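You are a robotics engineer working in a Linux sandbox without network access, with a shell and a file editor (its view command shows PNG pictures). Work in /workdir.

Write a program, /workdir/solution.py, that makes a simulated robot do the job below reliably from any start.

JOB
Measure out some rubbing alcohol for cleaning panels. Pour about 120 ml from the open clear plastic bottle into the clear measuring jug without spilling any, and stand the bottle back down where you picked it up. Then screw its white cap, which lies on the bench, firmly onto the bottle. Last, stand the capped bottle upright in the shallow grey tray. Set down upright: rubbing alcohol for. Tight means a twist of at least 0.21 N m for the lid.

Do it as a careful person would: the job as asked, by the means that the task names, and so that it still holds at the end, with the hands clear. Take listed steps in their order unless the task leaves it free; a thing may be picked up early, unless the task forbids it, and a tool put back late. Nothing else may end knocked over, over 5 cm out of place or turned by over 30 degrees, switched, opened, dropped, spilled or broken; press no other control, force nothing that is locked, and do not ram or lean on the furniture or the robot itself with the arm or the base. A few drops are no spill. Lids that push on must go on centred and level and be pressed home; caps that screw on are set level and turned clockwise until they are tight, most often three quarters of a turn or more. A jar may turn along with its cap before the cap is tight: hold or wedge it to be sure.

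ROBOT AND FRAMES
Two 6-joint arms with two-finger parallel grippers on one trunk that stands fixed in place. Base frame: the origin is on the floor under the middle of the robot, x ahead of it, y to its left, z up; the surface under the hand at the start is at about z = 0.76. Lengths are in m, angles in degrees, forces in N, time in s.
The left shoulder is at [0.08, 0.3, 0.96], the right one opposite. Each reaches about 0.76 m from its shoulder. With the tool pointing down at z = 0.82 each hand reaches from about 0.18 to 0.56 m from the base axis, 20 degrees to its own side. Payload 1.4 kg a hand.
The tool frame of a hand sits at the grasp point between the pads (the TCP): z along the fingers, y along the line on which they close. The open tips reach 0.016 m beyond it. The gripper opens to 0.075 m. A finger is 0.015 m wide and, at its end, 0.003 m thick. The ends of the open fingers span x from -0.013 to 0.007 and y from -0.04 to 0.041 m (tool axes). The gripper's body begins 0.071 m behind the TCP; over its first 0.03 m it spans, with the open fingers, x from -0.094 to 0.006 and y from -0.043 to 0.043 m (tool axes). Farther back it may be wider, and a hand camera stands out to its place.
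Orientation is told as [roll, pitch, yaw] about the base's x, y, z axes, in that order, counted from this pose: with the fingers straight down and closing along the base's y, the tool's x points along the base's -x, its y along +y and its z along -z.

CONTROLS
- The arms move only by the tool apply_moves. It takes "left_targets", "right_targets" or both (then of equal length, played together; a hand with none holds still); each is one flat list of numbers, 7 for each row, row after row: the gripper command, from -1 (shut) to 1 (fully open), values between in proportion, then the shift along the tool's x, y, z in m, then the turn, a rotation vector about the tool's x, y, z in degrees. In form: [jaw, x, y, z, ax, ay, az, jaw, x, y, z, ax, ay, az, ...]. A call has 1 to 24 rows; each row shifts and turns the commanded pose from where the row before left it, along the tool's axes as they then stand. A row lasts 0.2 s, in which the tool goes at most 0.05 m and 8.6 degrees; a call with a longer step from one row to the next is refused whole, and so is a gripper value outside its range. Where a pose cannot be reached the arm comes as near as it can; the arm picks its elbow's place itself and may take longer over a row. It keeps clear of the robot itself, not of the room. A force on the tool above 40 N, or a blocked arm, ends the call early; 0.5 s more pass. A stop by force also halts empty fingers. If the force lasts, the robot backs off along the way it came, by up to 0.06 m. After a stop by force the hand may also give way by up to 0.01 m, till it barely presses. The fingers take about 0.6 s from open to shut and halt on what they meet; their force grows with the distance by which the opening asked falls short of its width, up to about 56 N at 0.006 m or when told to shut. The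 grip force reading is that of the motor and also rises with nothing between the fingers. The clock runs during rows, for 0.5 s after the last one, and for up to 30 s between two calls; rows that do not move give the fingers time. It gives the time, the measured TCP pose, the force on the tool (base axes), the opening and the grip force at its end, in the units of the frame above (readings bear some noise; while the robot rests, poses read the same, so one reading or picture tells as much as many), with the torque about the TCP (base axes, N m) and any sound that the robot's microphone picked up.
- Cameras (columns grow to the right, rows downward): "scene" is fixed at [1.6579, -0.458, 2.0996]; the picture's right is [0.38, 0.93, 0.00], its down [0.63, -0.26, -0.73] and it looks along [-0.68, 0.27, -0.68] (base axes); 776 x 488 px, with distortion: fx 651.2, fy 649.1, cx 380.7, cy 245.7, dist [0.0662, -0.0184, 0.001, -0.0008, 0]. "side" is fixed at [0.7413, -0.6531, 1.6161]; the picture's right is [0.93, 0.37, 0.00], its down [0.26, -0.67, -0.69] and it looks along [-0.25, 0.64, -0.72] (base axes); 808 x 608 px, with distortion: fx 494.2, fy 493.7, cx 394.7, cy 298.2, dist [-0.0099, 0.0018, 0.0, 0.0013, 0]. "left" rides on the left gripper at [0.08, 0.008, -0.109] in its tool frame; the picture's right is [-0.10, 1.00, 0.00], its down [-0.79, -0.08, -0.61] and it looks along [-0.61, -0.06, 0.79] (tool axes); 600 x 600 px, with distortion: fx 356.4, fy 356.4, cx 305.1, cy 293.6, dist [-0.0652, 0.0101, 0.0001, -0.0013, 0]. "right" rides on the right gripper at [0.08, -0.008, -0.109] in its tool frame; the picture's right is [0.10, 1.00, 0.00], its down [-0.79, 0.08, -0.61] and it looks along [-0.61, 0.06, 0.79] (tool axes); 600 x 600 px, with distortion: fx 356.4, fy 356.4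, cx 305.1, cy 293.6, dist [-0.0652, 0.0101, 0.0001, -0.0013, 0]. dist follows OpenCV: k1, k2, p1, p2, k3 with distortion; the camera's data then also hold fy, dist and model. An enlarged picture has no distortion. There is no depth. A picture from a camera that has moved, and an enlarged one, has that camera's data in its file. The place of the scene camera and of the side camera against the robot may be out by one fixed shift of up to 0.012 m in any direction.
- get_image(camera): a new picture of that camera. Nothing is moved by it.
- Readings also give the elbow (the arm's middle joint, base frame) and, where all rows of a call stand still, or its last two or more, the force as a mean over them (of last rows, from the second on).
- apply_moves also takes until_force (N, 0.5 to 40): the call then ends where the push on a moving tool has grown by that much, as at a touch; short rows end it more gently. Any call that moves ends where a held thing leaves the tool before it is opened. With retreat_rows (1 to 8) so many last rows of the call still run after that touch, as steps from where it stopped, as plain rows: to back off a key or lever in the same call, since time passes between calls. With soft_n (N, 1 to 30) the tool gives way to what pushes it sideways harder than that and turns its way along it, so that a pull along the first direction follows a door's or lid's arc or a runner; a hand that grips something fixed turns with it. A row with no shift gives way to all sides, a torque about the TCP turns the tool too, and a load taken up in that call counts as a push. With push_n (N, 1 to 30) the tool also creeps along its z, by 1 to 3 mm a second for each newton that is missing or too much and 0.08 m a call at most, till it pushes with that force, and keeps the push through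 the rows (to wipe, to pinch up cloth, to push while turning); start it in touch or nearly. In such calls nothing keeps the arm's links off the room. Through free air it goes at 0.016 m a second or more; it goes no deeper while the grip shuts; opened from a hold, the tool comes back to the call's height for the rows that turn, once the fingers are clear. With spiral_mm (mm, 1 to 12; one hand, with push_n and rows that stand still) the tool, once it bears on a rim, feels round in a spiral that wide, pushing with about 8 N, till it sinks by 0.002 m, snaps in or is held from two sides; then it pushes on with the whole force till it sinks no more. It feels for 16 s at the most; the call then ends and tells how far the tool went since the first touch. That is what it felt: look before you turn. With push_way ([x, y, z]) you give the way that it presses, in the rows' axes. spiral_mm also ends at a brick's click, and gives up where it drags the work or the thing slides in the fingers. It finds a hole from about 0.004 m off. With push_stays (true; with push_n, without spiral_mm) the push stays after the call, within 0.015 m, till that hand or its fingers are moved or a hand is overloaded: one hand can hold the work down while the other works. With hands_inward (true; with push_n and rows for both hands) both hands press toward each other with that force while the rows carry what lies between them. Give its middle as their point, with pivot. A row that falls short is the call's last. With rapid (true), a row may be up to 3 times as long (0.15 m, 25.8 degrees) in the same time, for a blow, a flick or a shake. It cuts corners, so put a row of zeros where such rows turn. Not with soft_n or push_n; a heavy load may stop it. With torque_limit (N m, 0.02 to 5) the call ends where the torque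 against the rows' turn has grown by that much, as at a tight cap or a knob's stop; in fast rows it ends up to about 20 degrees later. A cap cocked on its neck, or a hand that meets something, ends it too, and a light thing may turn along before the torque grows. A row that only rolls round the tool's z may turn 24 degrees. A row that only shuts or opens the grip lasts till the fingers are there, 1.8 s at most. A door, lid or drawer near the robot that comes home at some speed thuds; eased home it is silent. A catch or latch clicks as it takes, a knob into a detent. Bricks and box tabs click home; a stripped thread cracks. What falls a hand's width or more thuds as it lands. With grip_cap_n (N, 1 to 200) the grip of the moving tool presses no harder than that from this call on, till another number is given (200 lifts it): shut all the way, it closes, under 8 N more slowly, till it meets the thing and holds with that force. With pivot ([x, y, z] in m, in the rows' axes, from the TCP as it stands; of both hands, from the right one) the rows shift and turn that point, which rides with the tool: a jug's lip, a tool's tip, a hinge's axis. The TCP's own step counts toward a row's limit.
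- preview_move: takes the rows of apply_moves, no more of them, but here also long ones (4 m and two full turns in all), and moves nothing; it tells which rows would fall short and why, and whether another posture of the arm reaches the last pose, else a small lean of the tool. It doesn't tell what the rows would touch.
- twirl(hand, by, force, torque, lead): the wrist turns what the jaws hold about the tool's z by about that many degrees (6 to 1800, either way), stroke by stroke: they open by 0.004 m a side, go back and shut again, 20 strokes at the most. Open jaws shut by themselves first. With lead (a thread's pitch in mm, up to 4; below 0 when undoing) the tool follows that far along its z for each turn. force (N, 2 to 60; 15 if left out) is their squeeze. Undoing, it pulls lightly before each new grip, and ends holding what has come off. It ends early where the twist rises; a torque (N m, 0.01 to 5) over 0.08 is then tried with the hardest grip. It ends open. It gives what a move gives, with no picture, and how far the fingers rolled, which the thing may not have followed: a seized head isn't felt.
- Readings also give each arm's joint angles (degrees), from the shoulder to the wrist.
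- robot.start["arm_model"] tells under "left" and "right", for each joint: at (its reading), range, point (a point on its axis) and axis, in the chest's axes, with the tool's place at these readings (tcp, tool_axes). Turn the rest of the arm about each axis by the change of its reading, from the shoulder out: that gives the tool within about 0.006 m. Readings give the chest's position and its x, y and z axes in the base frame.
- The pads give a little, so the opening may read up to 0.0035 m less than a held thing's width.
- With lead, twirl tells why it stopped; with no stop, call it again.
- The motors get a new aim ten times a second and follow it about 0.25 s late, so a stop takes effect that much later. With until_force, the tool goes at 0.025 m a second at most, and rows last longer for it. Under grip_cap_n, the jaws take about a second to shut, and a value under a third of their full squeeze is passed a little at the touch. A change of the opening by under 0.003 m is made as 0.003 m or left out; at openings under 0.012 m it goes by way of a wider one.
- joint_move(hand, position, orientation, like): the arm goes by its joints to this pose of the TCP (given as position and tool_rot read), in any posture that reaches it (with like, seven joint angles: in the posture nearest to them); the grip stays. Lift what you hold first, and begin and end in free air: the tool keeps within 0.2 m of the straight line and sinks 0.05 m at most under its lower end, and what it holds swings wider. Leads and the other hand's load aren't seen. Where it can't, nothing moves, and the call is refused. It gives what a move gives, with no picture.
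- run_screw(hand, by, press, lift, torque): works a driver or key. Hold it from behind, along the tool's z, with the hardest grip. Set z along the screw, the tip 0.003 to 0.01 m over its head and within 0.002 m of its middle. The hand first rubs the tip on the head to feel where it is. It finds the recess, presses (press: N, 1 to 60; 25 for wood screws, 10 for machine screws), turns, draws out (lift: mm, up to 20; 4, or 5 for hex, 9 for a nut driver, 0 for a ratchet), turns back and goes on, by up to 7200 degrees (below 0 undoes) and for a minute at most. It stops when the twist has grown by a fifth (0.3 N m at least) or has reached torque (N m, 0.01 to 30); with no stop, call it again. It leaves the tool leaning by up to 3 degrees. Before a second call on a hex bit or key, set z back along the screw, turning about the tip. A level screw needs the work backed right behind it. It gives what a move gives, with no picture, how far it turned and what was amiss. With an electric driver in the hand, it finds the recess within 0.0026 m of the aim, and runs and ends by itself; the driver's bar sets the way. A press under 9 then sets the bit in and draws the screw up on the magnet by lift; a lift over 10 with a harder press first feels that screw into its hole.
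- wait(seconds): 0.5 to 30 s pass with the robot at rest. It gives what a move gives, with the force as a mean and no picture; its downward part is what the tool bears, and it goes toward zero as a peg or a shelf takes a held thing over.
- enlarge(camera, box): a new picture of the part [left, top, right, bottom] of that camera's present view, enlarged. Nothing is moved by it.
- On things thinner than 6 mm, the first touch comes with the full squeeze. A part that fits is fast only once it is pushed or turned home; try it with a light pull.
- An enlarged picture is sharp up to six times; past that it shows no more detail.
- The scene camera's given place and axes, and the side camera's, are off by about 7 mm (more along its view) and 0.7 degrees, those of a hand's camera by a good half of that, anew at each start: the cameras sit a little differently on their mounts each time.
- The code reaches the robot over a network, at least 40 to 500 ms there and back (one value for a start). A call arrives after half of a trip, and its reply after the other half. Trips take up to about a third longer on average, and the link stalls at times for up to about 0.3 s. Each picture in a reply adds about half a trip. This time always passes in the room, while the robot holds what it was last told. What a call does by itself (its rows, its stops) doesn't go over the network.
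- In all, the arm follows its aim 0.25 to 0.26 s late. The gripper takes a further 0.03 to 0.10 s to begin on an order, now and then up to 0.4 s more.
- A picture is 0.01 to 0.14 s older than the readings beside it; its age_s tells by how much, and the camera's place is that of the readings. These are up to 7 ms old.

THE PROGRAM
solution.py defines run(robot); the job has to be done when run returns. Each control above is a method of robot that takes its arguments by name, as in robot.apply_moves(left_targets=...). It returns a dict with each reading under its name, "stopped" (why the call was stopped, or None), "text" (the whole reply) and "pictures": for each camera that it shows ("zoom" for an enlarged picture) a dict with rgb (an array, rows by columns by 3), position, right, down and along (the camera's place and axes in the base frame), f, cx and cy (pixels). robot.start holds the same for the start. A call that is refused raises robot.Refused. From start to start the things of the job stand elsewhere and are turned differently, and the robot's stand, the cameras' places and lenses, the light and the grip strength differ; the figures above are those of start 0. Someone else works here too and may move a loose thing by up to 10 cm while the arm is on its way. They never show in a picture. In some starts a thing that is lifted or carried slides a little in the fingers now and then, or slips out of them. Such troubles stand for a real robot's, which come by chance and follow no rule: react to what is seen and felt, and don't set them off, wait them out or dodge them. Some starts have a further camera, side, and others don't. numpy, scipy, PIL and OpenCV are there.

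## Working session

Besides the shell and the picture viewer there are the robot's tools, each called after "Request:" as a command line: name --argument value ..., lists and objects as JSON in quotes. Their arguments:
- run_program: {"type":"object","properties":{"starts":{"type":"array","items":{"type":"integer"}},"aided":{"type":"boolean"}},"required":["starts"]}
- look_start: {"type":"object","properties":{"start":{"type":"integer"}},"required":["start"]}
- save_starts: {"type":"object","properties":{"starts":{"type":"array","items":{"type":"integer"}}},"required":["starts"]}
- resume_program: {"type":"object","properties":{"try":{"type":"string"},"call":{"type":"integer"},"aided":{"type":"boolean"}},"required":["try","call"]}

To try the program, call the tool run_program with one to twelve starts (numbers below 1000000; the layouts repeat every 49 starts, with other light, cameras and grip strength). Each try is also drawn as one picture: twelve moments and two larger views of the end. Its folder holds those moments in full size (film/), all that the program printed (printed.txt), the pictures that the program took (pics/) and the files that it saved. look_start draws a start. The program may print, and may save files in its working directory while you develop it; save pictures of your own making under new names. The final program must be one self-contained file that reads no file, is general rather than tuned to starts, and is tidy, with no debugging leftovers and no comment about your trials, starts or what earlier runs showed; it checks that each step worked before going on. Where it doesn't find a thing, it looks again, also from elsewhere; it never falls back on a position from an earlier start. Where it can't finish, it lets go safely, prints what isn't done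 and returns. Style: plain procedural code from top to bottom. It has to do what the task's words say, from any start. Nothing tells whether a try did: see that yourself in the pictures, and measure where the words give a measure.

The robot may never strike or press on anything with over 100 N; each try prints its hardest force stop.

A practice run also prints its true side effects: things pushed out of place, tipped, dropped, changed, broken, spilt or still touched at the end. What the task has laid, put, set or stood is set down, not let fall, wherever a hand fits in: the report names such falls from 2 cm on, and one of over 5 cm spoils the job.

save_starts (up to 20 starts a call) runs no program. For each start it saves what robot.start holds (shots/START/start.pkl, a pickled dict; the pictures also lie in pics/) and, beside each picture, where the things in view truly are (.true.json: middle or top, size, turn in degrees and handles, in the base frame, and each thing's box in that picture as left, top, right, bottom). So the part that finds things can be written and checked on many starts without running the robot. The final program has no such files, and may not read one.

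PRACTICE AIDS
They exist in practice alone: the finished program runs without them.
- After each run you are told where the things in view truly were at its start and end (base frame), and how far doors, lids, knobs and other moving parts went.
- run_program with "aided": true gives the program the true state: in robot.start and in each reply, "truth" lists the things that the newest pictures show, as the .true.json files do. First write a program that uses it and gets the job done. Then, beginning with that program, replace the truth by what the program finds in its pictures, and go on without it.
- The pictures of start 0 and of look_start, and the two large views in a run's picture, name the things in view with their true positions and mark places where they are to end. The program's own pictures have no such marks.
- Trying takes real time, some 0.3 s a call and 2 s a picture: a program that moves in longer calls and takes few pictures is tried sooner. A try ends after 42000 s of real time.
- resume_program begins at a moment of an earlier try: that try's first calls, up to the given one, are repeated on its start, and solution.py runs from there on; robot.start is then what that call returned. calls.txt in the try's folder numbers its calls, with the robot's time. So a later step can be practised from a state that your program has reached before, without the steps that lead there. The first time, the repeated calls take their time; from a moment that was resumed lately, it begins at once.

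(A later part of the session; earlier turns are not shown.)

```bash
cd /workdir && cat parts/c_cam.py parts/d_room.py parts/e_find.py
```

```text
# ---------------------------------------------------------------- pictures
# A view is a picture with its camera's true place C and axes A (columns: right, down, along).

def rays(view, pixels):
    """Directions, in the camera's axes, of these pixels."""
    K = np.array([[view["f"], 0, view["cx"]], [0, view["fy"], view["cy"]], [0, 0, 1]])
    flat = cv2.undistortPoints(np.asarray(pixels, float).reshape(-1, 1, 2), K, view["dist"]).reshape(-1, 2)
    return np.c_[flat, np.ones(len(flat))]


def project(view, points):
    """Pixels of points; those behind the camera or far outside its field land far off the picture."""
    d = (np.asarray(points) - view["C"]) @ view["A"]
    depth = np.maximum(d[..., 2], 1e-6)
    x, y = d[..., 0] / depth, d[..., 1] / depth
    r2 = x * x + y * y
    k1, k2, p1, p2 = view["dist"][:4]
    scale = 1 + k1 * r2 + k2 * r2 * r2
    u = view["cx"] + view["f"] * (x * scale + 2 * p1 * x * y + p2 * (r2 + 2 * x * x))
    v = view["cy"] + view["fy"] * (y * scale + 2 * p2 * x * y + p1 * (r2 + 2 * y * y))
    return np.where((r2 < 3)[..., None], np.stack([u, v], -1), -5000.0)


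def make_view(picture):
    return {"rgb": np.asarray(picture["rgb"]), "f": picture["f"], "fy": picture.get("fy", picture["f"]),
            "cx": picture["cx"], "cy": picture["cy"], "dist": np.asarray(picture.get("dist", np.zeros(5)), float),
            "C": np.asarray(picture["position"], float), "A": camera_axes(picture)}


def rib_direction(view, shade, usable):
    """The direction in which the mat's ribs seem to run, and the pixels that show ribs."""
    smooth = cv2.GaussianBlur(shade, (0, 0), 0.8)
    gx, gy = cv2.Scharr(smooth, -1, 1, 0) / 32, cv2.Scharr(smooth, -1, 0, 1) / 32
    a, b, c = (cv2.GaussianBlur(t, (0, 0), 3) for t in (gx * gx, gx * gy, gy * gy))
    picked = np.zeros_like(usable)
    picked[4:-4:3, 4:-4:3] = True
    picked &= usable & (np.hypot(a - c, 2 * b) > 0.6 * (a + c + 1e-5))
    if picked.sum() < 600:
        return None, None
    across = 0.5 * np.arctan2(2 * b, a - c)[picked]
    pixels, along = np.argwhere(picked)[:, ::-1], np.c_[-np.sin(across), np.cos(across)]
    normals = unit(np.cross(rays(view, pixels - along), rays(view, pixels + along)) @ view["A"].T)
    direction = np.array([0.0, 1.0, 0.0])
    for width in (0.2, 0.15, 0.1, 0.07, 0.05, 0.03, 0.03, 0.03):
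        weight = np.clip(1 - (normals @ direction / width) ** 2, 0, 1) ** 2
        direction = np.linalg.eigh((normals * weight[:, None]).T @ normals)[1][:, 0]
        direction = direction * np.sign(direction[1])
    agree = np.zeros_like(shade)
    agree[picked] = weight > 0.3
    return direction, usable & (cv2.blur(agree, (15, 15)) > 0.6 / 9)


def level_on_mat(view, doubt):
    """The camera's height and axes, and their weights, as the mat's evenly spaced ribs give them; or None."""
    grey = view["rgb"].mean(2).astype(np.float32)
    shade = np.log(grey + 10)
    directions = rays(view, np.argwhere(grey >= 0)[:, ::-1]).reshape(*grey.shape, 3)
    usable = (unit(directions) @ view["A"][2] < -0.3) & (cv2.dilate(cv2.blur(grey, (7, 7)), np.ones((7, 7))) < 135)
    direction, ribs = rib_direction(view, shade, usable)
    if direction is None or ribs.sum() < 9000:
        return None
    A = swing(direction, [0, 1, 0]) @ view["A"]
    ripple = np.clip(shade - cv2.GaussianBlur(shade, (0, 0), 8), -0.25, 0.25)[ribs]
    d = directions[ribs] @ A.T
    profile, bins = np.histogram(np.arctan2(d[:, 0], -d[:, 2]), np.arange(-1.3, 1.3, 0.002), weights=ripple)
    angles, profile = bins[:-1][profile != 0] + 0.001, profile[profile != 0]

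    def power(phases, weights):
        wave = np.exp(2j * np.pi / RIB * phases)
        return sum(np.abs(w @ weights) ** 2 for w in (wave, wave * wave, wave * wave * wave))

    heights = view["C"][2] - BENCH + np.arange(-0.003, 0.003, 0.0005 / doubt) * doubt
    tilts = np.radians(np.arange(-doubt, doubt, 0.15))
    powers = np.array([power(heights[:, None] * np.tan(angles + tilt), profile) for tilt in tilts])
    i, j = np.unravel_index(powers.argmax(), powers.shape)
    A = spin([0, -tilts[i], 0]) @ A
    every = max(1, len(ripple) // 25000)
    d, ripple = directions[ribs][::every] @ A.T, ripple[::every]

    def blur(x):
        turned = d @ spin(x[:3] * 0.003).T
        return -power((heights[j] + x[3] * 0.001) * turned[:, 0] / -turned[:, 2], ripple) / len(ripple) / (ripple @ ripple)

    best = minimize(blur, np.zeros(4), method="BFGS", options={"gtol": 1e-4})
    if -best.fun < 0.15:
        return None
    h = heights[j]
    x, y = (h * d[:, :2] / -d[:, 2:]).T
    slopes = np.c_[x * y / h, -h - x * x / h, -y, x / h, np.ones(len(x))] * ripple[:, None]
    scale = np.array([0.0002, 0.0005, 0.0002, 0.0005])
    spread = np.linalg.inv(slopes.T @ slopes / (ripple @ ripple))[:4, :4] * np.outer(scale, scale)
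    weights = np.linalg.inv(np.linalg.cholesky(spread + np.diag([0.0017, 0.0017, 0.0017, 0.0005]) ** 2))
    return BENCH + h + best.x[3] * 0.001, spin(best.x[:3] * 0.003) @ A, weights


def place_view(arm, view):
    """Give a view the place that the arm's model, as it now stands, finds for it."""
    C, A = camera_at(arm, true_pose(arm, view["q"]))
    view["C"], view["A"] = C + A @ view["offset"], A @ view["crop"]
    return view


def look(arm, box=None):
    """A view from the hand's camera, enlarged if a box is given."""
    robot, hand, q = arm["robot"], arm["hand"], joints_now(arm)
    shift, axes = arm["mount_read"]
    reply = robot.get_image(camera=hand) if box is None else robot.enlarge(camera=hand, box=[int(v) for v in box])
    view = make_view(reply["pictures"][hand if box is None else "zoom"])
    if box is None:
        R = view["A"] @ axes.T
        q = solve_chain(arm, view["C"] - R @ shift, R, q, 0)[0]
    p, R = chain(arm, q)[:2]
    view.update(q=q, hand=hand, offset=(view["C"] - p - R @ shift) @ R @ axes, crop=(R @ axes).T @ view["A"],
                free=np.ones(view["rgb"].shape[:2], np.uint8))
    return place_view(arm, view)


def look_closely(arm, point, radius):
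    """An enlarged view of a ball of this radius round a point."""
    C, A = camera_at(arm, pose_now(arm))
    half = np.clip(arm["lens"]["f"] * radius / ((point - C) @ A[:, 2]), 50, 280)
    u, v = np.clip(project({**arm["lens"], "C": C, "A": A}, point), half, arm["width"] - 1 - half)
    return look(arm, [u - half, v - half, u + half, v + half])


def look_at_bench(arm):
    """A whole view with the robot masked out. It also refines the arm's model."""
    view = look(arm)
    levelled = level_on_mat(view, 10.0 if len(arm["levelled"]) < 3 else 2.0)
    if levelled:
        arm["levelled"].append((view["q"], *levelled))
        calibrate(arm)
        place_view(arm, view)
    view["free"] = free_pixels(view, np.vstack([robot_balls(arm, view["q"]), robot_balls(arm["other"])]))
    return view


def free_pixels(view, balls):
    """Which pixels the robot doesn't cover."""
    free = np.full(view["rgb"].shape[:2], 255, np.uint8)
    depths = (balls[:, :3] - view["C"]) @ view["A"][:, 2]
    for (u, v), depth, radius in zip(project(view, balls[:, :3]), depths, balls[:, 3]):
        if depth > 0.02 and u > -4000:
            cv2.circle(free, (int(u), int(v)), int(view["f"] * (radius + 0.004) / depth), 0, -1)
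    return free


# ---------------------------------------------------------------- room to move
# The robot's parts and what it holds are balls (x, y, z, radius). The things on the bench are sets
# of upright posts (x, y, radius, height). room[name] is the foot and the azimuth of a thing that
# stands in a known place.

POSTS = {"bottle": [(0, 0, 0.031, 0.125), (0, 0, 0.018, 0.164)],
         "cap": [(0, 0, 0.016, 0.016)],
         "jug": [(0, 0, 0.062, 0.147), (-0.058, 0, 0.014, 0.147), (0.083, 0, 0.02, 0.142)],
         "tray": [(a * (TRAY[0] - 0.006), b * (TRAY[1] - 0.006), 0.008, TRAY[2])
                  for k in np.linspace(-1, 1, 21) for a, b in ((k, 1), (k, -1), (1, k), (-1, k))]}


def balls_between(a, b, radius, spacing=0.02):
    n = int(np.ceil(np.linalg.norm(np.subtract(b, a)) / spacing)) + 1
    return np.c_[np.linspace(a, b, n), np.full(n, radius)]


@lru_cache(maxsize=None)
def hand_balls(opening):
    """The hand in its tool axes."""
    balls = [balls_between((-0.044, 0, -0.095), (-0.044, 0, -0.19), 0.029),
             balls_between((0.0, 0, -0.13), (0.07, 0, -0.122), 0.008),
             balls_between((0.087, -0.006, -0.119), (0.087, 0.006, -0.119), 0.021)]
    for y in (-0.031, 0.0, 0.031):
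        balls.append(balls_between((-0.082, y, -0.078), (-0.006, y, -0.078), 0.014))
    for side in (-1, 1):
        for x, z, thick in ((-0.006, 0.014, 0.003), (-0.018, 0.0, 0.006), (-0.036, -0.02, 0.010),
                            (-0.055, -0.04, 0.019), (-0.081, -0.06, 0.028)):
            y = side * (opening + thick) / 2
            balls.append(balls_between((x, y, z), (0.007 - thick / 2, y, z), thick / 2 + 0.001, 0.012))
    return np.vstack(balls)


def load_balls(held):
    """What a hand holds, in its tool axes."""
    if held is None:
        return np.zeros((0, 4))
    if held["name"] == "cap":
        balls = np.array([(0, 0, 0.012, 0.018)])
    else:
        balls = np.vstack([balls_between((0, 0, 0.032), (0, 0, 0.108), 0.032), [(0, 0, 0.15, 0.02)],
                           [(*(0.024 * heading(a) + 0.009 * UP), 0.009) for a in range(0, 360, 45)]])
    return placed(balls, (held["foot"], swing(UP, held["axis"])))


def placed(balls, pose):
    return np.c_[pose[0] + balls[:, :3] @ pose[1].T, balls[:, 3]]


def robot_balls(arm, q=None):
    """An arm with its hand and what it holds, in a posture or as it stands."""
    q = joints_now(arm) if q is None else q
    p, R, points, axes = chain(arm, q + joint_errors(arm, q))
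    hand = np.vstack([hand_balls(round(gap(arm), 3)), load_balls(arm["held"])])
    balls = np.vstack([balls_between(points[1], points[2], 0.042, 0.04), balls_between(points[2], points[3], 0.04, 0.03),
                       balls_between(points[3], points[4] + 0.028 * axes[4], 0.04, 0.03), placed(hand, (p, R))])
    return placed(balls, (arm["shift"], arm["foot"]))


def posts_of(name, place):
    """A thing's posts as x, y, radius and the height of their tops."""
    posts = np.array(POSTS[name])
    middles = place["foot"] + posts[:, :2] @ turn(UP, place["azimuth"]).T[:2]
    return np.c_[middles[:, :2], posts[:, 2], middles[:, 2] + posts[:, 3]]


def room_round(balls, room, others, without=None):
    """The least distance from these balls to the things on the bench, to other balls and to the bench.

    The bench's height is well known, so the hand may come closer to it than to the rest.
    """
    distances = [balls[:, 2] - BENCH + 0.015, (cdist(balls[:, :3], others[:, :3]) - others[:, 3]).min(1)]
    for name, place in room.items():
        if name != without:
            posts = posts_of(name, place)
            beside = np.maximum(cdist(balls[:, :2], posts[:, :2]) - posts[:, 2], 0)
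            distances.append(np.hypot(beside, np.maximum(balls[:, 2:3] - posts[:, 3], 0)).min(1))
    return (np.min(distances, 0) - balls[:, 3]).min()


def clearance(arm, room, postures, without=None):
    balls = np.vstack([robot_balls(arm, q) for q in postures])
    trunk = balls_between((0.09, -0.4, 0.81), (0.09, 0.4, 0.81), 0.06, 0.04)
    return room_round(balls, room, np.vstack([robot_balls(arm["other"]), trunk]), without)


def first_good(options, enough, least):
    """Of (clearance, option) pairs, the first option that is clear enough, else the clearest; or None."""
    best = (least, None)
    for pair in options:
        if pair[0] >= enough:
            return pair[1]
        best = max(best, pair, key=lambda each: each[0])
    return best[1]


def rest_posture(arm):
    return joints_for(arm, (np.array([0.32, 0.36 * arm["side"], 1.08]), aim(-20 * arm["side"], 60)))


def raised(arm, q, height):
    """A posture above this one, in which the arm and its load are at least so high over the bench."""
    p, R = true_pose(arm, q)
    balls = robot_balls(arm, q)
    rise = max(0, BENCH + height - (balls[:, 2] - balls[:, 3]).min())
    outward = heading(bearing(p - arm["points"][0]))
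    for back in (0, 0.04, 0.08, 0.12, 0.16, -0.04):
        above = joints_for(arm, (p + rise * UP - back * outward, R), q)
        if above is not None:
            return above
    return q


def go(arm, room, goal):
    """Take the arm to a posture by the lowest way that is free."""
    start = joints_now(arm)
    ends = clearance(arm, room, [start, goal])
    detours = [[]]
    for height in (0.07, 0.12, 0.2):
        above_start, above_goal = raised(arm, start, height), raised(arm, goal, height)
        detours += [[above_start], [above_goal], [above_start, above_goal]]
    if arm["held"] is None:
        detours.append([above_start, rest_posture(arm), above_goal])

    def leg(a, b):
        if arm["held"] is None:
            return joint_line(arm, a, b)
        return postures_along(arm, blend(true_pose(arm, a), true_pose(arm, b), 0.016), a) or joint_line(arm, a, b, 0.016)

    def ways():
        for detour in detours:
            stops = [start, *detour, goal]
            way = [q for a, b in zip(stops, stops[1:]) for q in leg(a, b)]
            yield clearance(arm, room, way), way

    way = first_good(ways(), min(0.03, ends - 0.2 * abs(ends)), min(0.008, ends - 0.003))
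    if way is None:
        raise Setback(f"the {arm['hand']} arm has no free way")
    play(arm, way)


def go_to(arm, room, pose):
    goal = joints_for(arm, pose)
    if goal is None:
        raise Setback(f"the {arm['hand']} hand cannot reach where it has to go")
    go(arm, room, goal)
    settle(arm, pose, 0.003)


def rest(arm, room):
    go(arm, room, rest_posture(arm))


def back_out(arm, room, name):
    """Take the open hand straight away from a thing."""
    p, R = pose_now(arm)
    back = -heading(bearing(R[:, 2]))
    ways = [postures_along(arm, blend((p, R), (p + a * back + b * UP, R), 0.012), joints_now(arm))
            for a, b in ((0.075, 0.035), (0.06, 0.07), (0.03, 0.1), (0, 0.11), (0.04, 0.04))]
    way = first_good(((clearance(arm, room, way[1:], name), way) for way in ways if way), 0.016, -1)
    if way:
        play(arm, way)


# ---------------------------------------------------------------- finding things
# A round thing is known by its outline, a table of probes. Each probe compares the picture just
# inside and just outside of an edge. Its columns: height, radius, angle from the side that faces the
# camera (nan on a silhouette), side of the silhouette, slope of the wall, kind of edge, weight.

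# The inside is brighter, is darker, is seen through plastic, is the mat seen through plastic, or just differs.
BRIGHT, DARK, VEIL, HAZE, ANY = range(5)


def arc(z, radius, first, last, n, kind, weight=1.0):
    return [(z, radius, np.radians(a), 0, 0, kind, weight) for a in np.linspace(first, last, n)]


def flanks(z0, r0, z1, r1, n, kind, weight=1.0):
    return [(z, r, np.nan, side, (r1 - r0) / (z1 - z0), kind, weight)
            for side in (-1, 1) for z, r in np.linspace((z0, r0), (z1, r1), n)]


OUTLINES = {name: np.array(probes) for name, probes in {
    "cap": arc(0.0005, 0.016, -75, 75, 9, BRIGHT) + arc(0.0155, 0.0156, 105, 255, 9, BRIGHT)
    + flanks(0.003, 0.016, 0.013, 0.016, 3, BRIGHT),
    "bottle": flanks(0.038, 0.031, 0.092, 0.031, 8, BRIGHT) + arc(0.034, 0.031, -70, 70, 10, BRIGHT)
    + arc(0.096, 0.031, 110, 250, 10, BRIGHT, 0.7) + arc(0.142, 0.0162, 0, 340, 18, BRIGHT, 0.5)
    + arc(0.142, 0.0128, 0, 340, 18, DARK, 0.3) + flanks(0.006, 0.031, 0.028, 0.031, 3, VEIL, 0.5),
    "jug": flanks(0.006, 0.0502, 0.12, 0.0585, 14, VEIL, 0.7) + arc(0.145, 0.06, 100, 260, 16, VEIL, 0.7)
    + arc(0.0, 0.0495, -75, 75, 14, HAZE) + arc(0.004, 0.048, 80, 280, 18, HAZE),
    "near bottle": flanks(0.007, 0.0302, 0.03, 0.0302, 5, ANY) + flanks(0.037, 0.031, 0.093, 0.031, 11, ANY)
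    + flanks(0.112, 0.0302, 0.122, 0.0231, 3, ANY, 0.7) + arc(0.0022, 0.028, -60, 60, 10, ANY, 0.7)
    + arc(0.0332, 0.031, -65, 65, 14, ANY) + arc(0.0967, 0.031, -65, 65, 14, ANY),
    "near cap": arc(0.0, 0.0159, -80, 80, 20, BRIGHT) + arc(0.0162, 0.0145, 110, 250, 12, BRIGHT, 0.7)
    + flanks(0.002, 0.016, 0.013, 0.016, 8, BRIGHT),
    "neck": arc(0.1402, 0.0158, -80, 80, 20, ANY) + arc(0.1418, 0.0158, 95, 265, 16, ANY, 0.7)
    + arc(0.1415, 0.0124, -70, 70, 12, ANY, 0.5) + flanks(0.147, 0.0129, 0.156, 0.0129, 4, ANY, 0.7)
    + arc(LIP, 0.0129, 100, 260, 8, ANY, 0.7),
    "jug foot": arc(0.0, 0.0495, -70, 70, 20, BRIGHT) + arc(JUG_FLOOR, 0.048, -70, 70, 20, BRIGHT)
    + flanks(0.006, 0.0502, 0.05, 0.0535, 8, VEIL),
}.items()}
SURE = {"bottle": 0.2, "cap": 0.38, "jug": 0.17, "tray": 0.26,     # the least scores that count as seen
        "near bottle": 0.24, "near cap": 0.25, "neck": 0.22}


def shade_at(view, pixels, blur):
    """Log colours at these pixels, blurred by so many pixels."""
    level = max(0, int(round(2 * np.log2(blur / 0.6))))
    shades = view.setdefault("shades", {})
    if level not in shades:
        shades[level] = cv2.GaussianBlur(np.log(view["rgb"].astype(np.float32) + 12), (0, 0), 0.6 * 2 ** (level / 2))
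    return cv2.remap(shades[level], pixels.astype(np.float32), None, cv2.INTER_LINEAR, borderMode=cv2.BORDER_REPLICATE)


def seen_at(view, pixels):
    return cv2.remap(view["free"], pixels.astype(np.float32), None, cv2.INTER_NEAREST) > 0


def edge_votes(view, points, tangents, kinds, reach):
    """How well each edge shows (-1 to 1), and whether it is in sight. The inside lies left of the tangent."""
    inward = reach * unit(np.cross(view["C"] - points, tangents))
    inner, outer = project(view, points + inward), project(view, points - inward)
    seen = seen_at(view, inner) & seen_at(view, outer)
    if not seen.any():
        return np.zeros(seen.shape), seen
    blur = 0.22 * np.median(np.linalg.norm(inner[seen] - outer[seen], axis=1))
    inside, outside = shade_at(view, inner, blur), shade_at(view, outer, blur)
    step = (inside - outside).mean(-1)
    dim = np.tanh((4.95 - outside.mean(-1)) / 0.15)
    bluer = np.tanh((inside - outside) @ [-20, 0, 20]) * np.exp(-step * step * 2)
    veil, haze = step * dim / 0.2, step / 0.3
    middle, beside = (inner + outer) / 2, (inner - outer)[..., ::-1] * [0.5, -0.5]
    across = np.linalg.norm(inside - outside, axis=-1)
    along = 1.5 * np.linalg.norm(shade_at(view, middle + beside, blur) - shade_at(view, middle - beside, blur), axis=-1)
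    votes = np.choose(kinds, [step / (np.abs(step) + 0.35), -step / (np.abs(step) + 0.35),
                              1.2 * veil / (1 + veil * veil) + 0.3 * bluer,
                              (1.2 * haze / (1 + haze * haze) + 0.3 * bluer) * (dim + 1) / 2,
                              (across - along) / (across + along + 0.05)])
    return votes * seen, seen


def outline_votes(view, outline, bases, axes, reach):
    z, r, angle, side, slope, kind = outline.T[:6]
    to_camera = view["C"] - bases
    height = (to_camera * axes).sum(1, keepdims=True)
    away = np.linalg.norm(to_camera - height * axes, axis=1, keepdims=True)
    u = ((to_camera - height * axes) / away)[:, None]
    w = np.cross(axes[:, None], u)
    angle = np.where(side == 0, angle, side * np.arccos(np.clip((r + slope * (height - z)) / away, -1, 1)))[..., None]
    out = np.cos(angle) * u + np.sin(angle) * w
    points = bases[:, None] + z[:, None] * axes[:, None] + r[:, None] * out
    tangents = np.where(side[:, None] == 0, np.cos(angle) * w - np.sin(angle) * u,
                        side[:, None] * (axes[:, None] + slope[:, None] * out))
    return edge_votes(view, points, tangents, kind.astype(int), reach)


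def outline_score(views, outline, bases, axes, reach):
    """For each base point and axis, how well the outline shows in the views; and in how many views' worth."""
    axes, weights = np.broadcast_to(axes, bases.shape), outline[:, 6] / outline[:, 6].sum()
    votes, seen = np.sum([np.array(outline_votes(view, outline, bases, axes, reach)) @ weights for view in views], 0)
    return votes / (seen + 0.15 * len(views)), seen


def close_in(score, spans, reaches, samples=300):
    """The numbers, each within about its span of zero, that score best as the probes' reach narrows."""
    random = np.random.default_rng(0)
    best, spread = np.zeros(len(spans)), np.diag(np.square(spans) / 3)
    for reach in reaches:
        tried = np.vstack([best, random.multivariate_normal(best, spread, samples)])
        scores = score(tried, reach)
        top = tried[np.argsort(-scores)[:max(8, samples // 25)]]
        best, spread = top[:4].mean(0), 1.2 * np.cov(top.T) + 0.06 * spread
    return best, scores.max()


def find_standing(views, name, near=None, within=0.0):
    """The foot of a round thing that stands on the bench, anywhere or near a place, and how well it shows."""
    outline = OUTLINES[name]
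    if near is None:
        spots = np.mgrid[0.26:0.80:0.009, -0.66:0.62:0.009].reshape(2, -1).T
    else:
        spots = np.mgrid[-within:within + 0.001:0.006, -within:within + 0.001:0.006].reshape(2, -1).T + near[:2]
    spots = np.c_[spots, np.full(len(spots), BENCH)]
    scores = outline_score(views, outline[::2] if near is None else outline, spots, UP, 0.007)[0]
    found = []
    while len(found) < 3 and scores.max() > -1:
        spot = spots[scores.argmax()]
        scores[np.linalg.norm(spots - spot, axis=1) < 0.025] = -1
        shift, score = close_in(lambda x, reach: outline_score(views, outline, spot + x @ np.eye(2, 3), UP, reach)[0],
                                [0.009, 0.009], [0.004, 0.003, 0.002, 0.002], 100)
        found.append((spot + shift @ np.eye(2, 3), score))
    return max(found, key=lambda each: each[1])


def find_handle(views, jug):
    """The azimuth of the jug's handle, told by the red numbers of the scale, which lie 84 degrees before it."""
    azimuths = np.arange(0, 360, 3)
    heights = np.array([0.0345, 0.05, 0.065, 0.079, 0.0935, 0.1065, 0.1195])
    outward = np.array([heading(azimuth - 84) for azimuth in azimuths])
    points = jug + outward[:, None] * (0.0495 + 0.0735 * heights)[:, None] + heights[:, None] * UP
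    scores = np.zeros(len(azimuths))
    for view in views:
        pixels = project(view, points)
        redness, seen = shade_at(view, pixels, 0.9) @ [1, -1, 0], seen_at(view, pixels)
        ripple = np.tanh(np.diff(redness) * [-1, 1, -1, 1, -1, 1] / 0.05)
        scores += (ripple * seen[:, 1:] * seen[:, :-1]).sum(1)
    return azimuths[sum(np.roll(scores, k) for k in (-2, -1, 0, 1, 2)).argmax()]


def tray_score(views, places, reach):
    """For each place (x, y, azimuth), how well the tray's outline shows in the views."""
    steps = np.linspace(-0.75, 0.75, 6)
    spots = np.array([(k, step) for k in (1, -1) for step in steps] + [(step, k) for k in (1, -1) for step in steps])
    turns = np.exp(1j * np.radians(places[:, 2:]))
    rim, out = places[:, :2] @ [[1], [1j]] + turns * (spots * TRAY[:2] @ [1, 1j]), turns * (np.fix(spots) @ [1, 1j])
    rim, out = (np.stack([z.real, z.imag, 0 * z.real], -1) for z in (rim, out))
    votes, seen = 0, 0
    for view in views:
        facing = ((view["C"] - rim) * out).sum(-1, keepdims=True) > 0
        points = rim + BENCH * UP + np.where(facing, -0.005 * out, TRAY[2] * UP)
        view_votes, view_seen = edge_votes(view, points, np.cross(UP, out), BRIGHT, reach)
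        votes, seen = votes + view_votes.mean(1), seen + view_seen.mean(1)
    return votes / (seen + 0.15 * len(views))


def find_tray(views, near=None, within=0.0):
    """The tray's place (x, y, azimuth), anywhere or near a place, and how well it shows."""
    if near is None:
        places = np.mgrid[0.3:0.74:0.025, -0.66:0.62:0.025, 0:180:10].reshape(3, -1).T
    else:
        places = np.mgrid[-within:within + 0.001:0.015, -within:within + 0.001:0.015, -30:31:6].reshape(3, -1).T + near
    place = places[tray_score(views, places, 0.02).argmax()]
    found = []
    for first in (place, place + [0, 0, 90]):
        shift, score = close_in(lambda x, reach: tray_score(views, first + x, reach), [0.04, 0.04, 8],
                                [0.02, 0.012, 0.008, 0.005, 0.004])
        found.append((first + shift, score))
    return max(found, key=lambda each: each[1])


def find(views, name, near=None):
    """Where a thing stands, anywhere or as far from a place as it may have been moved; None if it isn't seen."""
    if name == "tray":
        place, score = find_tray(views, near and np.r_[near["foot"][:2], near["azimuth"]], 0.12)
        foot, azimuth = np.r_[place[:2], BENCH], place[2]
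    else:
        foot, score = find_standing(views, name, near and near["foot"], 0.12)
        azimuth = find_handle(views, foot) if name == "jug" else 0.0
    return {"foot": foot, "azimuth": azimuth} if score > SURE[name] else None


def fit_outline(view, name, foot, axis, spans, reaches):
    """The foot and axis of a round thing that is seen from near by, and how well it shows.

    The spans tell how far the guess may be out: sideways, in depth, along the axis, and in the lean of the axis
    (radians) sideways and in depth.
    """
    outline, spans = OUTLINES[name], np.array(spans) + 1e-9
    sideways = unit(np.cross(axis, view["C"] - foot))
    frame = np.array([sideways, np.cross(axis, sideways), axis])

    def moved(x):
        axes = unit(axis + x[:, 3:] @ frame[:2])
        return foot + x[:, :3] @ frame - outline[:, 0].mean() * (axes - axis), axes

    def score(x, reach):
        return outline_score([view], outline, *moved(x), reach)[0] - 0.01 * np.square(x / spans).sum(1)

    best, best_score = close_in(score, spans, reaches, 500)
    feet, axes = moved(best[None])
    return feet[0], axes[0], best_score


def fit_mount(arm, views):
    """Find where the camera sits on the hand from the outline of the open fingers in its views."""
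    corners = np.array([(-0.0493, 0.0405, -0.0285), (-0.0086, 0.0381, 0.0155), (0.005, 0.0381, 0.0155),
                        (0.005, 0.0404, 0.0155), (0.0067, 0.0467, -0.0195), (0.0067, 0.0616, -0.0535)])
    probes = np.array([(a + (b - a) * (k + 0.5) / n, b - a)
                       for a, b, n in zip(corners, corners[1:], (8, 2, 2, 6, 6)) for k in range(n)])
    points, tangents = np.vstack([probes, probes * [1, -1, 1]]).transpose(1, 0, 2)
    on_hand = [{**view, "C": arm["mount_read"][0], "A": arm["mount_read"][1], "free": np.ones_like(view["free"])}
               for view in views]

    def score(shifts, reach):
        return np.mean([edge_votes(view, points - shifts[:, None], tangents, ANY, reach)[0] for view in on_hand], (0, 2))

    arm["mount_shift"] = close_in(score, [0.008] * 3, [0.004, 0.003, 0.002, 0.0012, 0.0008, 0.0006, 0.0006])[0]
    calibrate(arm)
```

```bash
cd /workdir && cat parts/f_survey.py parts/g_grasp.py parts/h_pour.py
```

```text
# ---------------------------------------------------------------- looking round

# Poses of the left hand (TCP, azimuth, pitch, roll) from which the bench is surveyed; the right hand mirrors them.
SURVEYS = [[((0.36, 0.30, 1.05), 0, 70, 0), ((0.42, 0.42, 1.04), 15, 65, 60),
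            ((0.46, 0.10, 1.04), -30, 55, -60), ((0.38, 0.14, 1.04), -35, 62, 0)],
           [((0.50, 0.36, 1.02), 5, 55, 0), ((0.50, 0.20, 1.02), -25, 58, 0), ((0.40, 0.02, 1.04), -55, 52, 0)]]
# How each thing is looked at: height of the point aimed at, elevations, least distance, angle off the camera's axis.
SIGHTS = {"bottle": (0.08, (40, 30, 50, 22), 0.30, 20), "cap": (0.008, (48, 38, 30), 0.24, 20),
          "jug": (0.02, (22, 26), 0.42, 27), "tray": (0.0, (42, 32, 25), 0.46, 18)}


def survey(arms, room, names):
    """Find those of these things whose places aren't known, with both hands' cameras."""
    views = []
    for poses in SURVEYS:
        missing = [name for name in names if name not in room]
        if not missing:
            return
        for arm in arms:
            side, first = arm["side"], not arm["levelled"]
            own = []
            for p, azimuth, pitch, roll in poses:
                goal = joints_for(arm, (np.array(p) * [1, side, 1], aim(azimuth * side, pitch, roll * side)))
                if goal is not None and clearance(arm, room, [goal]) > 0.03:
                    go(arm, room, goal)
                    own.append(look_at_bench(arm))
            if first:
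                fit_mount(arm, own)
            views += [place_view(arm, view) for view in own]
            rest(arm, room)
        for name in missing:
            place = find(views, name) if views else None
            if place:
                room[name] = place
    for name in names:
        if name not in room:
            raise Setback(f"the {name} is nowhere to be seen")


def sight(arm, room, q, name, point):
    """By how much the line from the hand's camera to a point of a thing passes all else."""
    line = balls_between(camera_at(arm, true_pose(arm, q))[0], point, 0.0, 0.008)
    return room_round(line, room, robot_balls(arm["other"]), name)


def viewing_posture(arm, room, name):
    """A posture from which the hand's camera has a free sight of a thing."""
    height, elevations, least, off_axis = SIGHTS[name]
    target = room[name]["foot"] + height * UP
    radial = bearing(target - arm["points"][0])

    def options():
        for distance in least + np.arange(0, 0.25, 0.04):
            for elevation in elevations:
                for azimuth in radial + arm["side"] * np.array([0, -12, 12, -25, 25, -40, 40]):
                    R = aim(azimuth, elevation + 37.7 - off_axis)
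                    C = target - distance * aim(azimuth, elevation)[:, 2]
                    q = joints_for(arm, (C - R @ arm["mount"][0], R), spare=5)
                    if q is not None:
                        yield min(clearance(arm, room, [q]) - 0.02, sight(arm, room, q, name, target + 0.015 * UP)), q

    posture = first_good(options(), 0.03, 0.0)
    if posture is None:
        raise Setback(f"the {arm['hand']} hand finds no place from which to see the {name}")
    return posture


def still_there(arm, room, name):
    """Whether a thing in sight stands where it stood. Its place is brought up to date."""
    before = room.pop(name)
    place = find([look_at_bench(arm)], name, before)
    if place is None:
        raise Setback(f"the {name} is not where it was")
    stayed = np.linalg.norm(place["foot"] - before["foot"]) < 0.02
    room[name] = {**place, "azimuth": before["azimuth"]} if stayed and name == "jug" else place
    return stayed


def look_up(arm, room, name):
    """Go and look at a thing, and follow it if it has been moved."""
    for _ in range(3):
        go(arm, room, viewing_posture(arm, room, name))
        if still_there(arm, room, name):
            return
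    del room[name]
    raise Setback(f"the {name} is not where it was")


# ---------------------------------------------------------------- picking up and setting down
# A grip, and likewise arm["held"], is the foot and the axis of a round thing in the tool's axes.

def grip_of(pitch, height, depth):
    """The grip with the TCP so high over a thing's foot and so far beyond its axis."""
    R = aim(0, pitch)
    return {"foot": R.T @ [-depth, 0, -height], "axis": R.T @ UP}


GRIPS = {"bottle": [grip_of(22, 0.072, 0.006), grip_of(17, 0.08, 0.006), grip_of(27, 0.076, 0.002)],
         "cap": [grip_of(50, 0.0215, -0.005), grip_of(44, 0.022, -0.005)]}
# How each thing is picked up: its width, the jaws' opening, and where the hand halts to look, behind
# and above the grasp.
PICKS = {"bottle": (0.062, JAW, 0.075, 0.015), "cap": (0.032, 0.055, 0.02, 0.035)}
SQUEEZE = 25                        # N
CARRY = 0.04                        # how far a thing is lifted off the bench
FAN = np.array([0, 10, -10, 20, -20, 30, -30, 40, -40, 50, -50, 60, -60, 75, -75])  # azimuths off the radial one
FINE = [0.004, 0.003, 0.002, 0.0012, 0.0008, 0.0005, 0.0003, 0.0002, 0.0002]        # reaches for enlarged views


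def holding_pose(grip, azimuth, foot, axis=UP):
    """The pose of a hand that points to an azimuth and has a thing in this grip, at this foot and along this axis."""
    R = aim(azimuth, 0)
    R = swing(UP, axis) @ swing(R @ grip["axis"], UP) @ R
    return foot - R @ grip["foot"], R


def holder_of(arms, name):
    return next((arm for arm in arms if arm["held"] and arm["held"]["name"] == name), None)


def held_place(arm):
    p, R = pose_now(arm)
    return p + R @ arm["held"]["foot"], R @ arm["held"]["axis"]


def note_held(arm, foot, axis):
    p, R = pose_now(arm)
    arm["held"].update(foot=R.T @ (foot - p), axis=R.T @ axis)


def see_near(arm, name, foot, axis, spans):
    """The foot and axis of the bottle or the cap right before the hand's camera, or None."""
    if name == "cap":
        view, reaches = look_closely(arm, foot + 0.008 * axis, 0.04), FINE
    else:
        view, reaches = look(arm), [0.006, 0.004, 0.003, 0.002, 0.0015, 0.001, 0.0007, 0.0005, 0.0005]
    foot, axis, score = fit_outline(view, "near " + name, foot, axis, spans, reaches)
    return (foot, axis) if score > SURE["near " + name] else None


def see_standing(arm, name, foot, span):
    """The exact foot of a thing that should stand before the hand's camera."""
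    seen = see_near(arm, name, foot, UP, [span, span, 0.003, 0, 0])
    if seen is None or np.linalg.norm(seen[0] - foot) > 0.02:
        raise Setback(f"the {name} does not stand where the hand expects it")
    return seen[0]


def check_held(arm):
    """See how the thing now lies in the fingers."""
    seen = see_near(arm, arm["held"]["name"], *held_place(arm), [0.002, 0.008, 0.012, 0.02, 0.12])
    if seen:
        note_held(arm, *seen)


def front_pose(name, grip, azimuth, foot):
    behind, above = PICKS[name][2:]
    return holding_pose(grip, azimuth, foot - behind * heading(azimuth) + above * UP)


def grasp_postures(arm, name, grip, azimuth, foot):
    front, grasp = front_pose(name, grip, azimuth, foot), holding_pose(grip, azimuth, foot)
    return postures_along(arm, [front, *blend(front, grasp, 0.03), holding_pose(grip, azimuth, foot + CARRY * UP)], spare=4)


def grasps(arm, room, name):
    """The grips and azimuths with which the hand can reach a thing, each with its clearance."""
    foot = room[name]["foot"]
    for grip in GRIPS[name]:
        for azimuth in bearing(foot - arm["points"][0]) + FAN:
            way = grasp_postures(arm, name, grip, azimuth, foot)
            if way and all(sight(arm, room, q, name, foot + SIGHTS[name][0] / 2 * UP) > 0 for q in way[:-1]):
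                yield clearance(arm, room, way, name), (grip, azimuth)


def plan_grasp(arm, room, name):
    return first_good(grasps(arm, room, name), 0.016, 0.003)


def take_hold(arm, room, name, grip, azimuth):
    """Close the hand on a thing where it stands."""
    (width, opening), foot = PICKS[name][:2], room[name]["foot"]
    set_jaw(arm, opening)
    go_to(arm, room, front_pose(name, grip, azimuth, foot))
    foot = see_standing(arm, name, foot, 0.7 * width)
    settle(arm, front_pose(name, grip, azimuth, foot), 0.002)
    move(arm, holding_pose(grip, azimuth, foot), 0.01)
    settle(arm, holding_pose(grip, azimuth, foot))
    foot = see_standing(arm, name, foot, 0.008)
    settle(arm, holding_pose(grip, azimuth, foot))
    free_lead = lead_now(arm)
    set_jaw(arm, 0, grip_cap_n=SQUEEZE)
    if not width - 0.007 < gap(arm) < width + 0.003:
        raise Setback(f"the fingers did not close on the {name}")
    stood = np.r_[foot[:2], room.pop(name)["foot"][2]]
    arm["held"] = {"name": name, "width": width, "free_lead": free_lead, "stood": stood, "lifted": False}
    note_held(arm, foot, UP)


def pick_up(arm, room, name):
    """Take a thing off the bench."""
    look_up(arm, room, name)
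    plan = plan_grasp(arm, room, name)
    if plan is None:
        raise Setback(f"the {arm['hand']} hand cannot get at the {name}")
    take_hold(arm, room, name, *plan)
    held = arm["held"]
    held["lifted"] = True
    for height in (0.025, CARRY):
        move(arm, holding_pose(held, plan[1], held["stood"] + height * UP), 0.008)
    check_held(arm)


def spots_round(middle):
    return [middle] + [middle + r * heading(a) for r in (0.02, 0.04, 0.06) for a in range(0, 360, 30)]


def plan_put(arm, room, name, grip, spots):
    """One of these spots at which the hand can set a thing down and back out, and the azimuth for it; or None."""
    def options():
        for foot, off in sorted(product(spots, FAN), key=lambda pair: np.linalg.norm(pair[0] - spots[0]) + abs(pair[1]) / 1200):
            azimuth = bearing(foot - arm["points"][0]) + off
            shifts = (0.06 * (UP - heading(azimuth)), CARRY * UP, 0)
            way = postures_along(arm, [holding_pose(grip, azimuth, foot + shift) for shift in shifts], spare=4)
            if way:
                loaded = {**arm, "held": {**grip, "name": name}}
                yield min(clearance({**arm, "held": None}, room, way, name), clearance(loaded, room, way[1:2], name)), (foot, azimuth)

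    return first_good(options(), 0.018, 0.003)


def bring_over(arm, room, spots):
    """Take what the hand holds over one of these spots. Returns the spot and the hand's azimuth."""
    plan = plan_put(arm, room, arm["held"]["name"], arm["held"], spots)
    if plan is None:
        raise Setback(f"the {arm['hand']} hand has no room to set the {arm['held']['name']} down")
    go_to(arm, room, holding_pose(arm["held"], plan[1], plan[0] + CARRY * UP))
    return plan


def let_go(arm, room):
    """Open the hand round a thing that stands, back out, and see that it still stands."""
    name, foot = arm["held"]["name"], np.r_[held_place(arm)[0][:2], arm["held"]["stood"][2]]
    arm["held"], room[name] = None, {"foot": foot, "azimuth": 0.0}
    set_jaw(arm, PICKS[name][1])
    back_out(arm, room, name)
    room[name]["foot"][:2] = see_standing(arm, name, foot, 0.01)[:2]
    rest(arm, room)


def set_down(arm, room, foot, azimuth):
    """Lower what the hand holds onto the spot under it, and let go."""
    held = arm["held"]
    check_held(arm)
    near = holding_pose(held, azimuth, foot + 0.008 * UP)
    move(arm, near, 0.008)
    settle(arm, near, 0.002)
    move(arm, holding_pose(held, azimuth, foot), 0.004)
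    for depth in (0.002, 0.006, 0.012):
        # The command gives up the lead that carried the weight, so that the hand stays still when it opens.
        unloaded = joints_for(arm, holding_pose(held, azimuth, foot - depth * UP), joints_now(arm), 0.5)
        if unloaded is None:
            raise Setback(f"the {arm['hand']} hand cannot reach where it has to go")
        command(arm, joint_line(arm, arm["sent"], unloaded + held["free_lead"], 0.005, 1.0))
        stands, axis = held_place(arm)
        if stands[2] < foot[2] + 0.003:
            break
    if stands[2] > foot[2] + 0.01 or angle_between(axis, UP) > 8:
        raise Setback(f"the {held['name']} does not stand yet")
    held["stood"] = foot
    let_go(arm, room)


def pick_bottle_for(arms, room, spots):
    """Pick the bottle up with a hand that can also set it down at one of these spots. Returns that arm."""
    for arm in arms[::-1]:
        plan = arm["held"] is None and plan_grasp(arm, room, "bottle")
        if plan and plan_put(arm, room, "bottle", plan[0], spots):
            pick_up(arm, room, "bottle")
            return arm
    raise Setback("neither hand can take the bottle to where it has to go")


def carry_bottle(arms, room, spot):
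    arm = holder_of(arms, "bottle") or pick_bottle_for(arms, room, [spot])
    set_down(arm, room, *bring_over(arm, room, [spot]))


# ---------------------------------------------------------------- pouring

# For each tilt of the bottle: the height of its lip over the jug's rim, and how far the lip lies beyond the
# jug's middle. Whatever runs down the outside of the bottle drips into the jug.
TILTS = [0, 30, 45, 60, 70, 80, 90, 115]
LIP_HEIGHTS = [0.187, 0.177, 0.157, 0.127, 0.1, 0.074, 0.053, 0.048]
LIP_SHIFTS = [0.0, 0.025, 0.04, 0.025, 0.006, 0.0, -0.002, -0.004]
MOST_TILT = 110


def pouring_pose(grip, jug, way, tilt):
    """The hand's pose with the bottle tilted over the jug. A way is the azimuths of the tilt and of the hand."""
    toward = heading(way[0])
    lip = jug + (JUG_RIM + np.interp(tilt, TILTS, LIP_HEIGHTS)) * UP + np.interp(tilt, TILTS, LIP_SHIFTS) * toward
    axis = turn(np.cross(UP, toward), tilt) @ UP
    return holding_pose(grip, way[1], lip - LIP * axis, axis)


def plan_pour(arm, room, grip):
    """A way in which this hand can tilt the bottle over the jug, or None."""
    jug = room["jug"]["foot"]
    radial = bearing(jug - arm["points"][0])

    def options():
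        for across in (75, 60, 90, 105, 45):
            for sense in (-arm["side"], arm["side"]):
                way = (radial + sense * across, radial + sense * (across - 42))
                poses = [pouring_pose(grip, jug, way, tilt) for tilt in range(0, MOST_TILT + 1, 10)]
                postures = postures_along(arm, poses, spare=5)
                if postures:
                    yield clearance(arm, room, postures, "bottle"), way

    return first_good(options(), 0.008, 0.002)


def tilt_bottle(arm, jug, way, tilt, rate):
    """Tilt the bottle from where it is, at so many degrees a second."""
    now = angle_between(held_place(arm)[1], UP)
    tilts = np.linspace(now, tilt, int(np.ceil(abs(tilt - now) / (0.2 * rate))) + 1)[1:]
    follow(arm, [pouring_pose(arm["held"], jug, way, each) for each in tilts])


def wall_shades(view, foot):
    """The jug's near wall, unrolled: rows from its floor up in steps of a quarter of a millimetre."""
    depth, angle = np.mgrid[-0.002:0.036:0.00025, -60:60:120j]
    radius, angle = 0.048 + 0.0735 * depth, np.radians(angle + bearing(view["C"] - foot))
    points = foot + np.stack([radius * np.cos(angle), radius * np.sin(angle), JUG_FLOOR + depth], -1)
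    return shade_at(view, project(view, points), 1.0).mean(-1)


def volume_in(view, empty, foot):
    """How much is in the jug. Through the wall the liquid shows as a bright band; a thin layer reads as 0."""
    profile = np.median(wall_shades(view, foot) - wall_shades(empty, foot), axis=1)
    rows = np.arange(20, len(profile) - 10)
    steps = np.array([profile[row - 6:row].mean() - profile[row:row + 6].mean() for row in rows])
    depth = (rows[steps.argmax()] - 0.5) * 0.00025 - 0.002
    return 1e6 * np.pi * depth * (0.048 + 0.037 * depth) ** 2 if steps.max() > 0.04 else 0.0


def look_at_jug(watcher, gauge):
    return volume_in(look_closely(watcher, gauge["aim"], 0.075), gauge["empty"], gauge["foot"])


def make_gauge(watcher, jug):
    """What it takes to read the level: the empty jug's picture and exact place, and the time that a reading takes."""
    gauge = {"aim": jug + 0.025 * UP}
    gauge["empty"] = look_closely(watcher, gauge["aim"], 0.075)
    gauge["foot"] = fit_outline(gauge["empty"], "jug foot", jug, UP, [0.005, 0.008, 0.003, 0, 0],
                                [0.002, 0.002, 0.0015, 0.001, 0.001])[0]
    wait(watcher, 0.5)
    began = watcher["reply"]["t"]
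    for _ in range(3):
        look_at_jug(watcher, gauge)
    wait(watcher, 0.5)
    gauge["period"] = (watcher["reply"]["t"] - began - 1.0) / 3.6
    return gauge


def let_flow(arm, jug, way, gauge, volume, tilt):
    """Keep the bottle tilted until the dose is about to be in the jug. Returns the tilt at which it ended."""
    tilt_bottle(arm, jug, way, tilt, 16)
    readings, clock = [], arm["reply"]["t"]
    while True:
        clock += gauge["period"]
        readings.append((clock, max(look_at_jug(arm["other"], gauge), volume)))
        recent = [each for each in readings if each[0] > clock - 3 and each[1] > 0]
        times, volumes = np.array(recent or [(clock, 0)]).T
        rate = np.clip(np.polyfit(times - clock, volumes, 1)[0], 0, 30) if np.ptp(times) > 0.7 else 10.0
        level = np.mean(volumes + rate * (clock - times))
        if level + rate * (1.5 * gauge["period"] + 0.6) > DOSE:
            return tilt
        if clock > arm["reply"]["t"] + 1.6 and (level == 0 or rate < (9 if level < 80 else 4)):
            if tilt >= MOST_TILT:
                return tilt
            tilt = min(tilt + 2.5, MOST_TILT)
            tilt_bottle(arm, jug, way, tilt, 13)
            clock = arm["reply"]["t"]


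def bring_to_jug(arm, room):
    """Take the bottle over the jug, and the other hand to where it sees the jug's wall. Returns the way to tilt."""
    watcher = arm["other"]
    for _ in range(3):
        way = plan_pour(arm, room, arm["held"])
        if way is None:
            break
        go_to(arm, room, pouring_pose(arm["held"], room["jug"]["foot"], way, 0))
        go(watcher, room, viewing_posture(watcher, room, "jug"))
        if still_there(watcher, room, "jug"):
            return way
        rest(watcher, room)
    raise Setback("the hand cannot tilt the bottle over the jug")


def pour(arms, room, job):
    """Pour the dose into the jug, while the other hand's camera watches the level."""
    if "volume" in job:
        return
    able = (arm for arm in arms if plan_grasp(arm, room, "bottle") and plan_pour(arm, room, GRIPS["bottle"][0]))
    arm = next(able, None)
    if arm is None:
        raise Setback("neither hand can both take the bottle and tilt it over the jug")
    pick_up(arm, room, "bottle")
    job.setdefault("home", arm["held"]["stood"])
    way = bring_to_jug(arm, room)
    watcher, jug = arm["other"], room["jug"]["foot"]
    check_held(arm)
    try:
        tilt_bottle(arm, jug, way, 60, 20)
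        check_held(arm)
        settle(arm, pouring_pose(arm["held"], jug, way, 60), 0.003)
        gauge = make_gauge(watcher, jug)
        tilt, job["volume"] = 92, 0.0
        for _ in range(3):
            tilt = let_flow(arm, jug, way, gauge, job["volume"], tilt) - 3
            tilt_bottle(arm, jug, way, 50, 35)
            wait(arm, 2)
            job["volume"] = look_at_jug(watcher, gauge)
            if job["volume"] > DOSE - 9:
                break
    finally:
        if arm["held"]:
            tilt_bottle(arm, jug, way, 0, 25)
            wait(arm, 1)
    rest(watcher, room)
    print(f"About {job['volume']:.0f} ml are in the jug.")


def stand_back(arms, room, job):
    """Stand the bottle where it was picked up."""
    carry_bottle(arms, room, job["home"])
```

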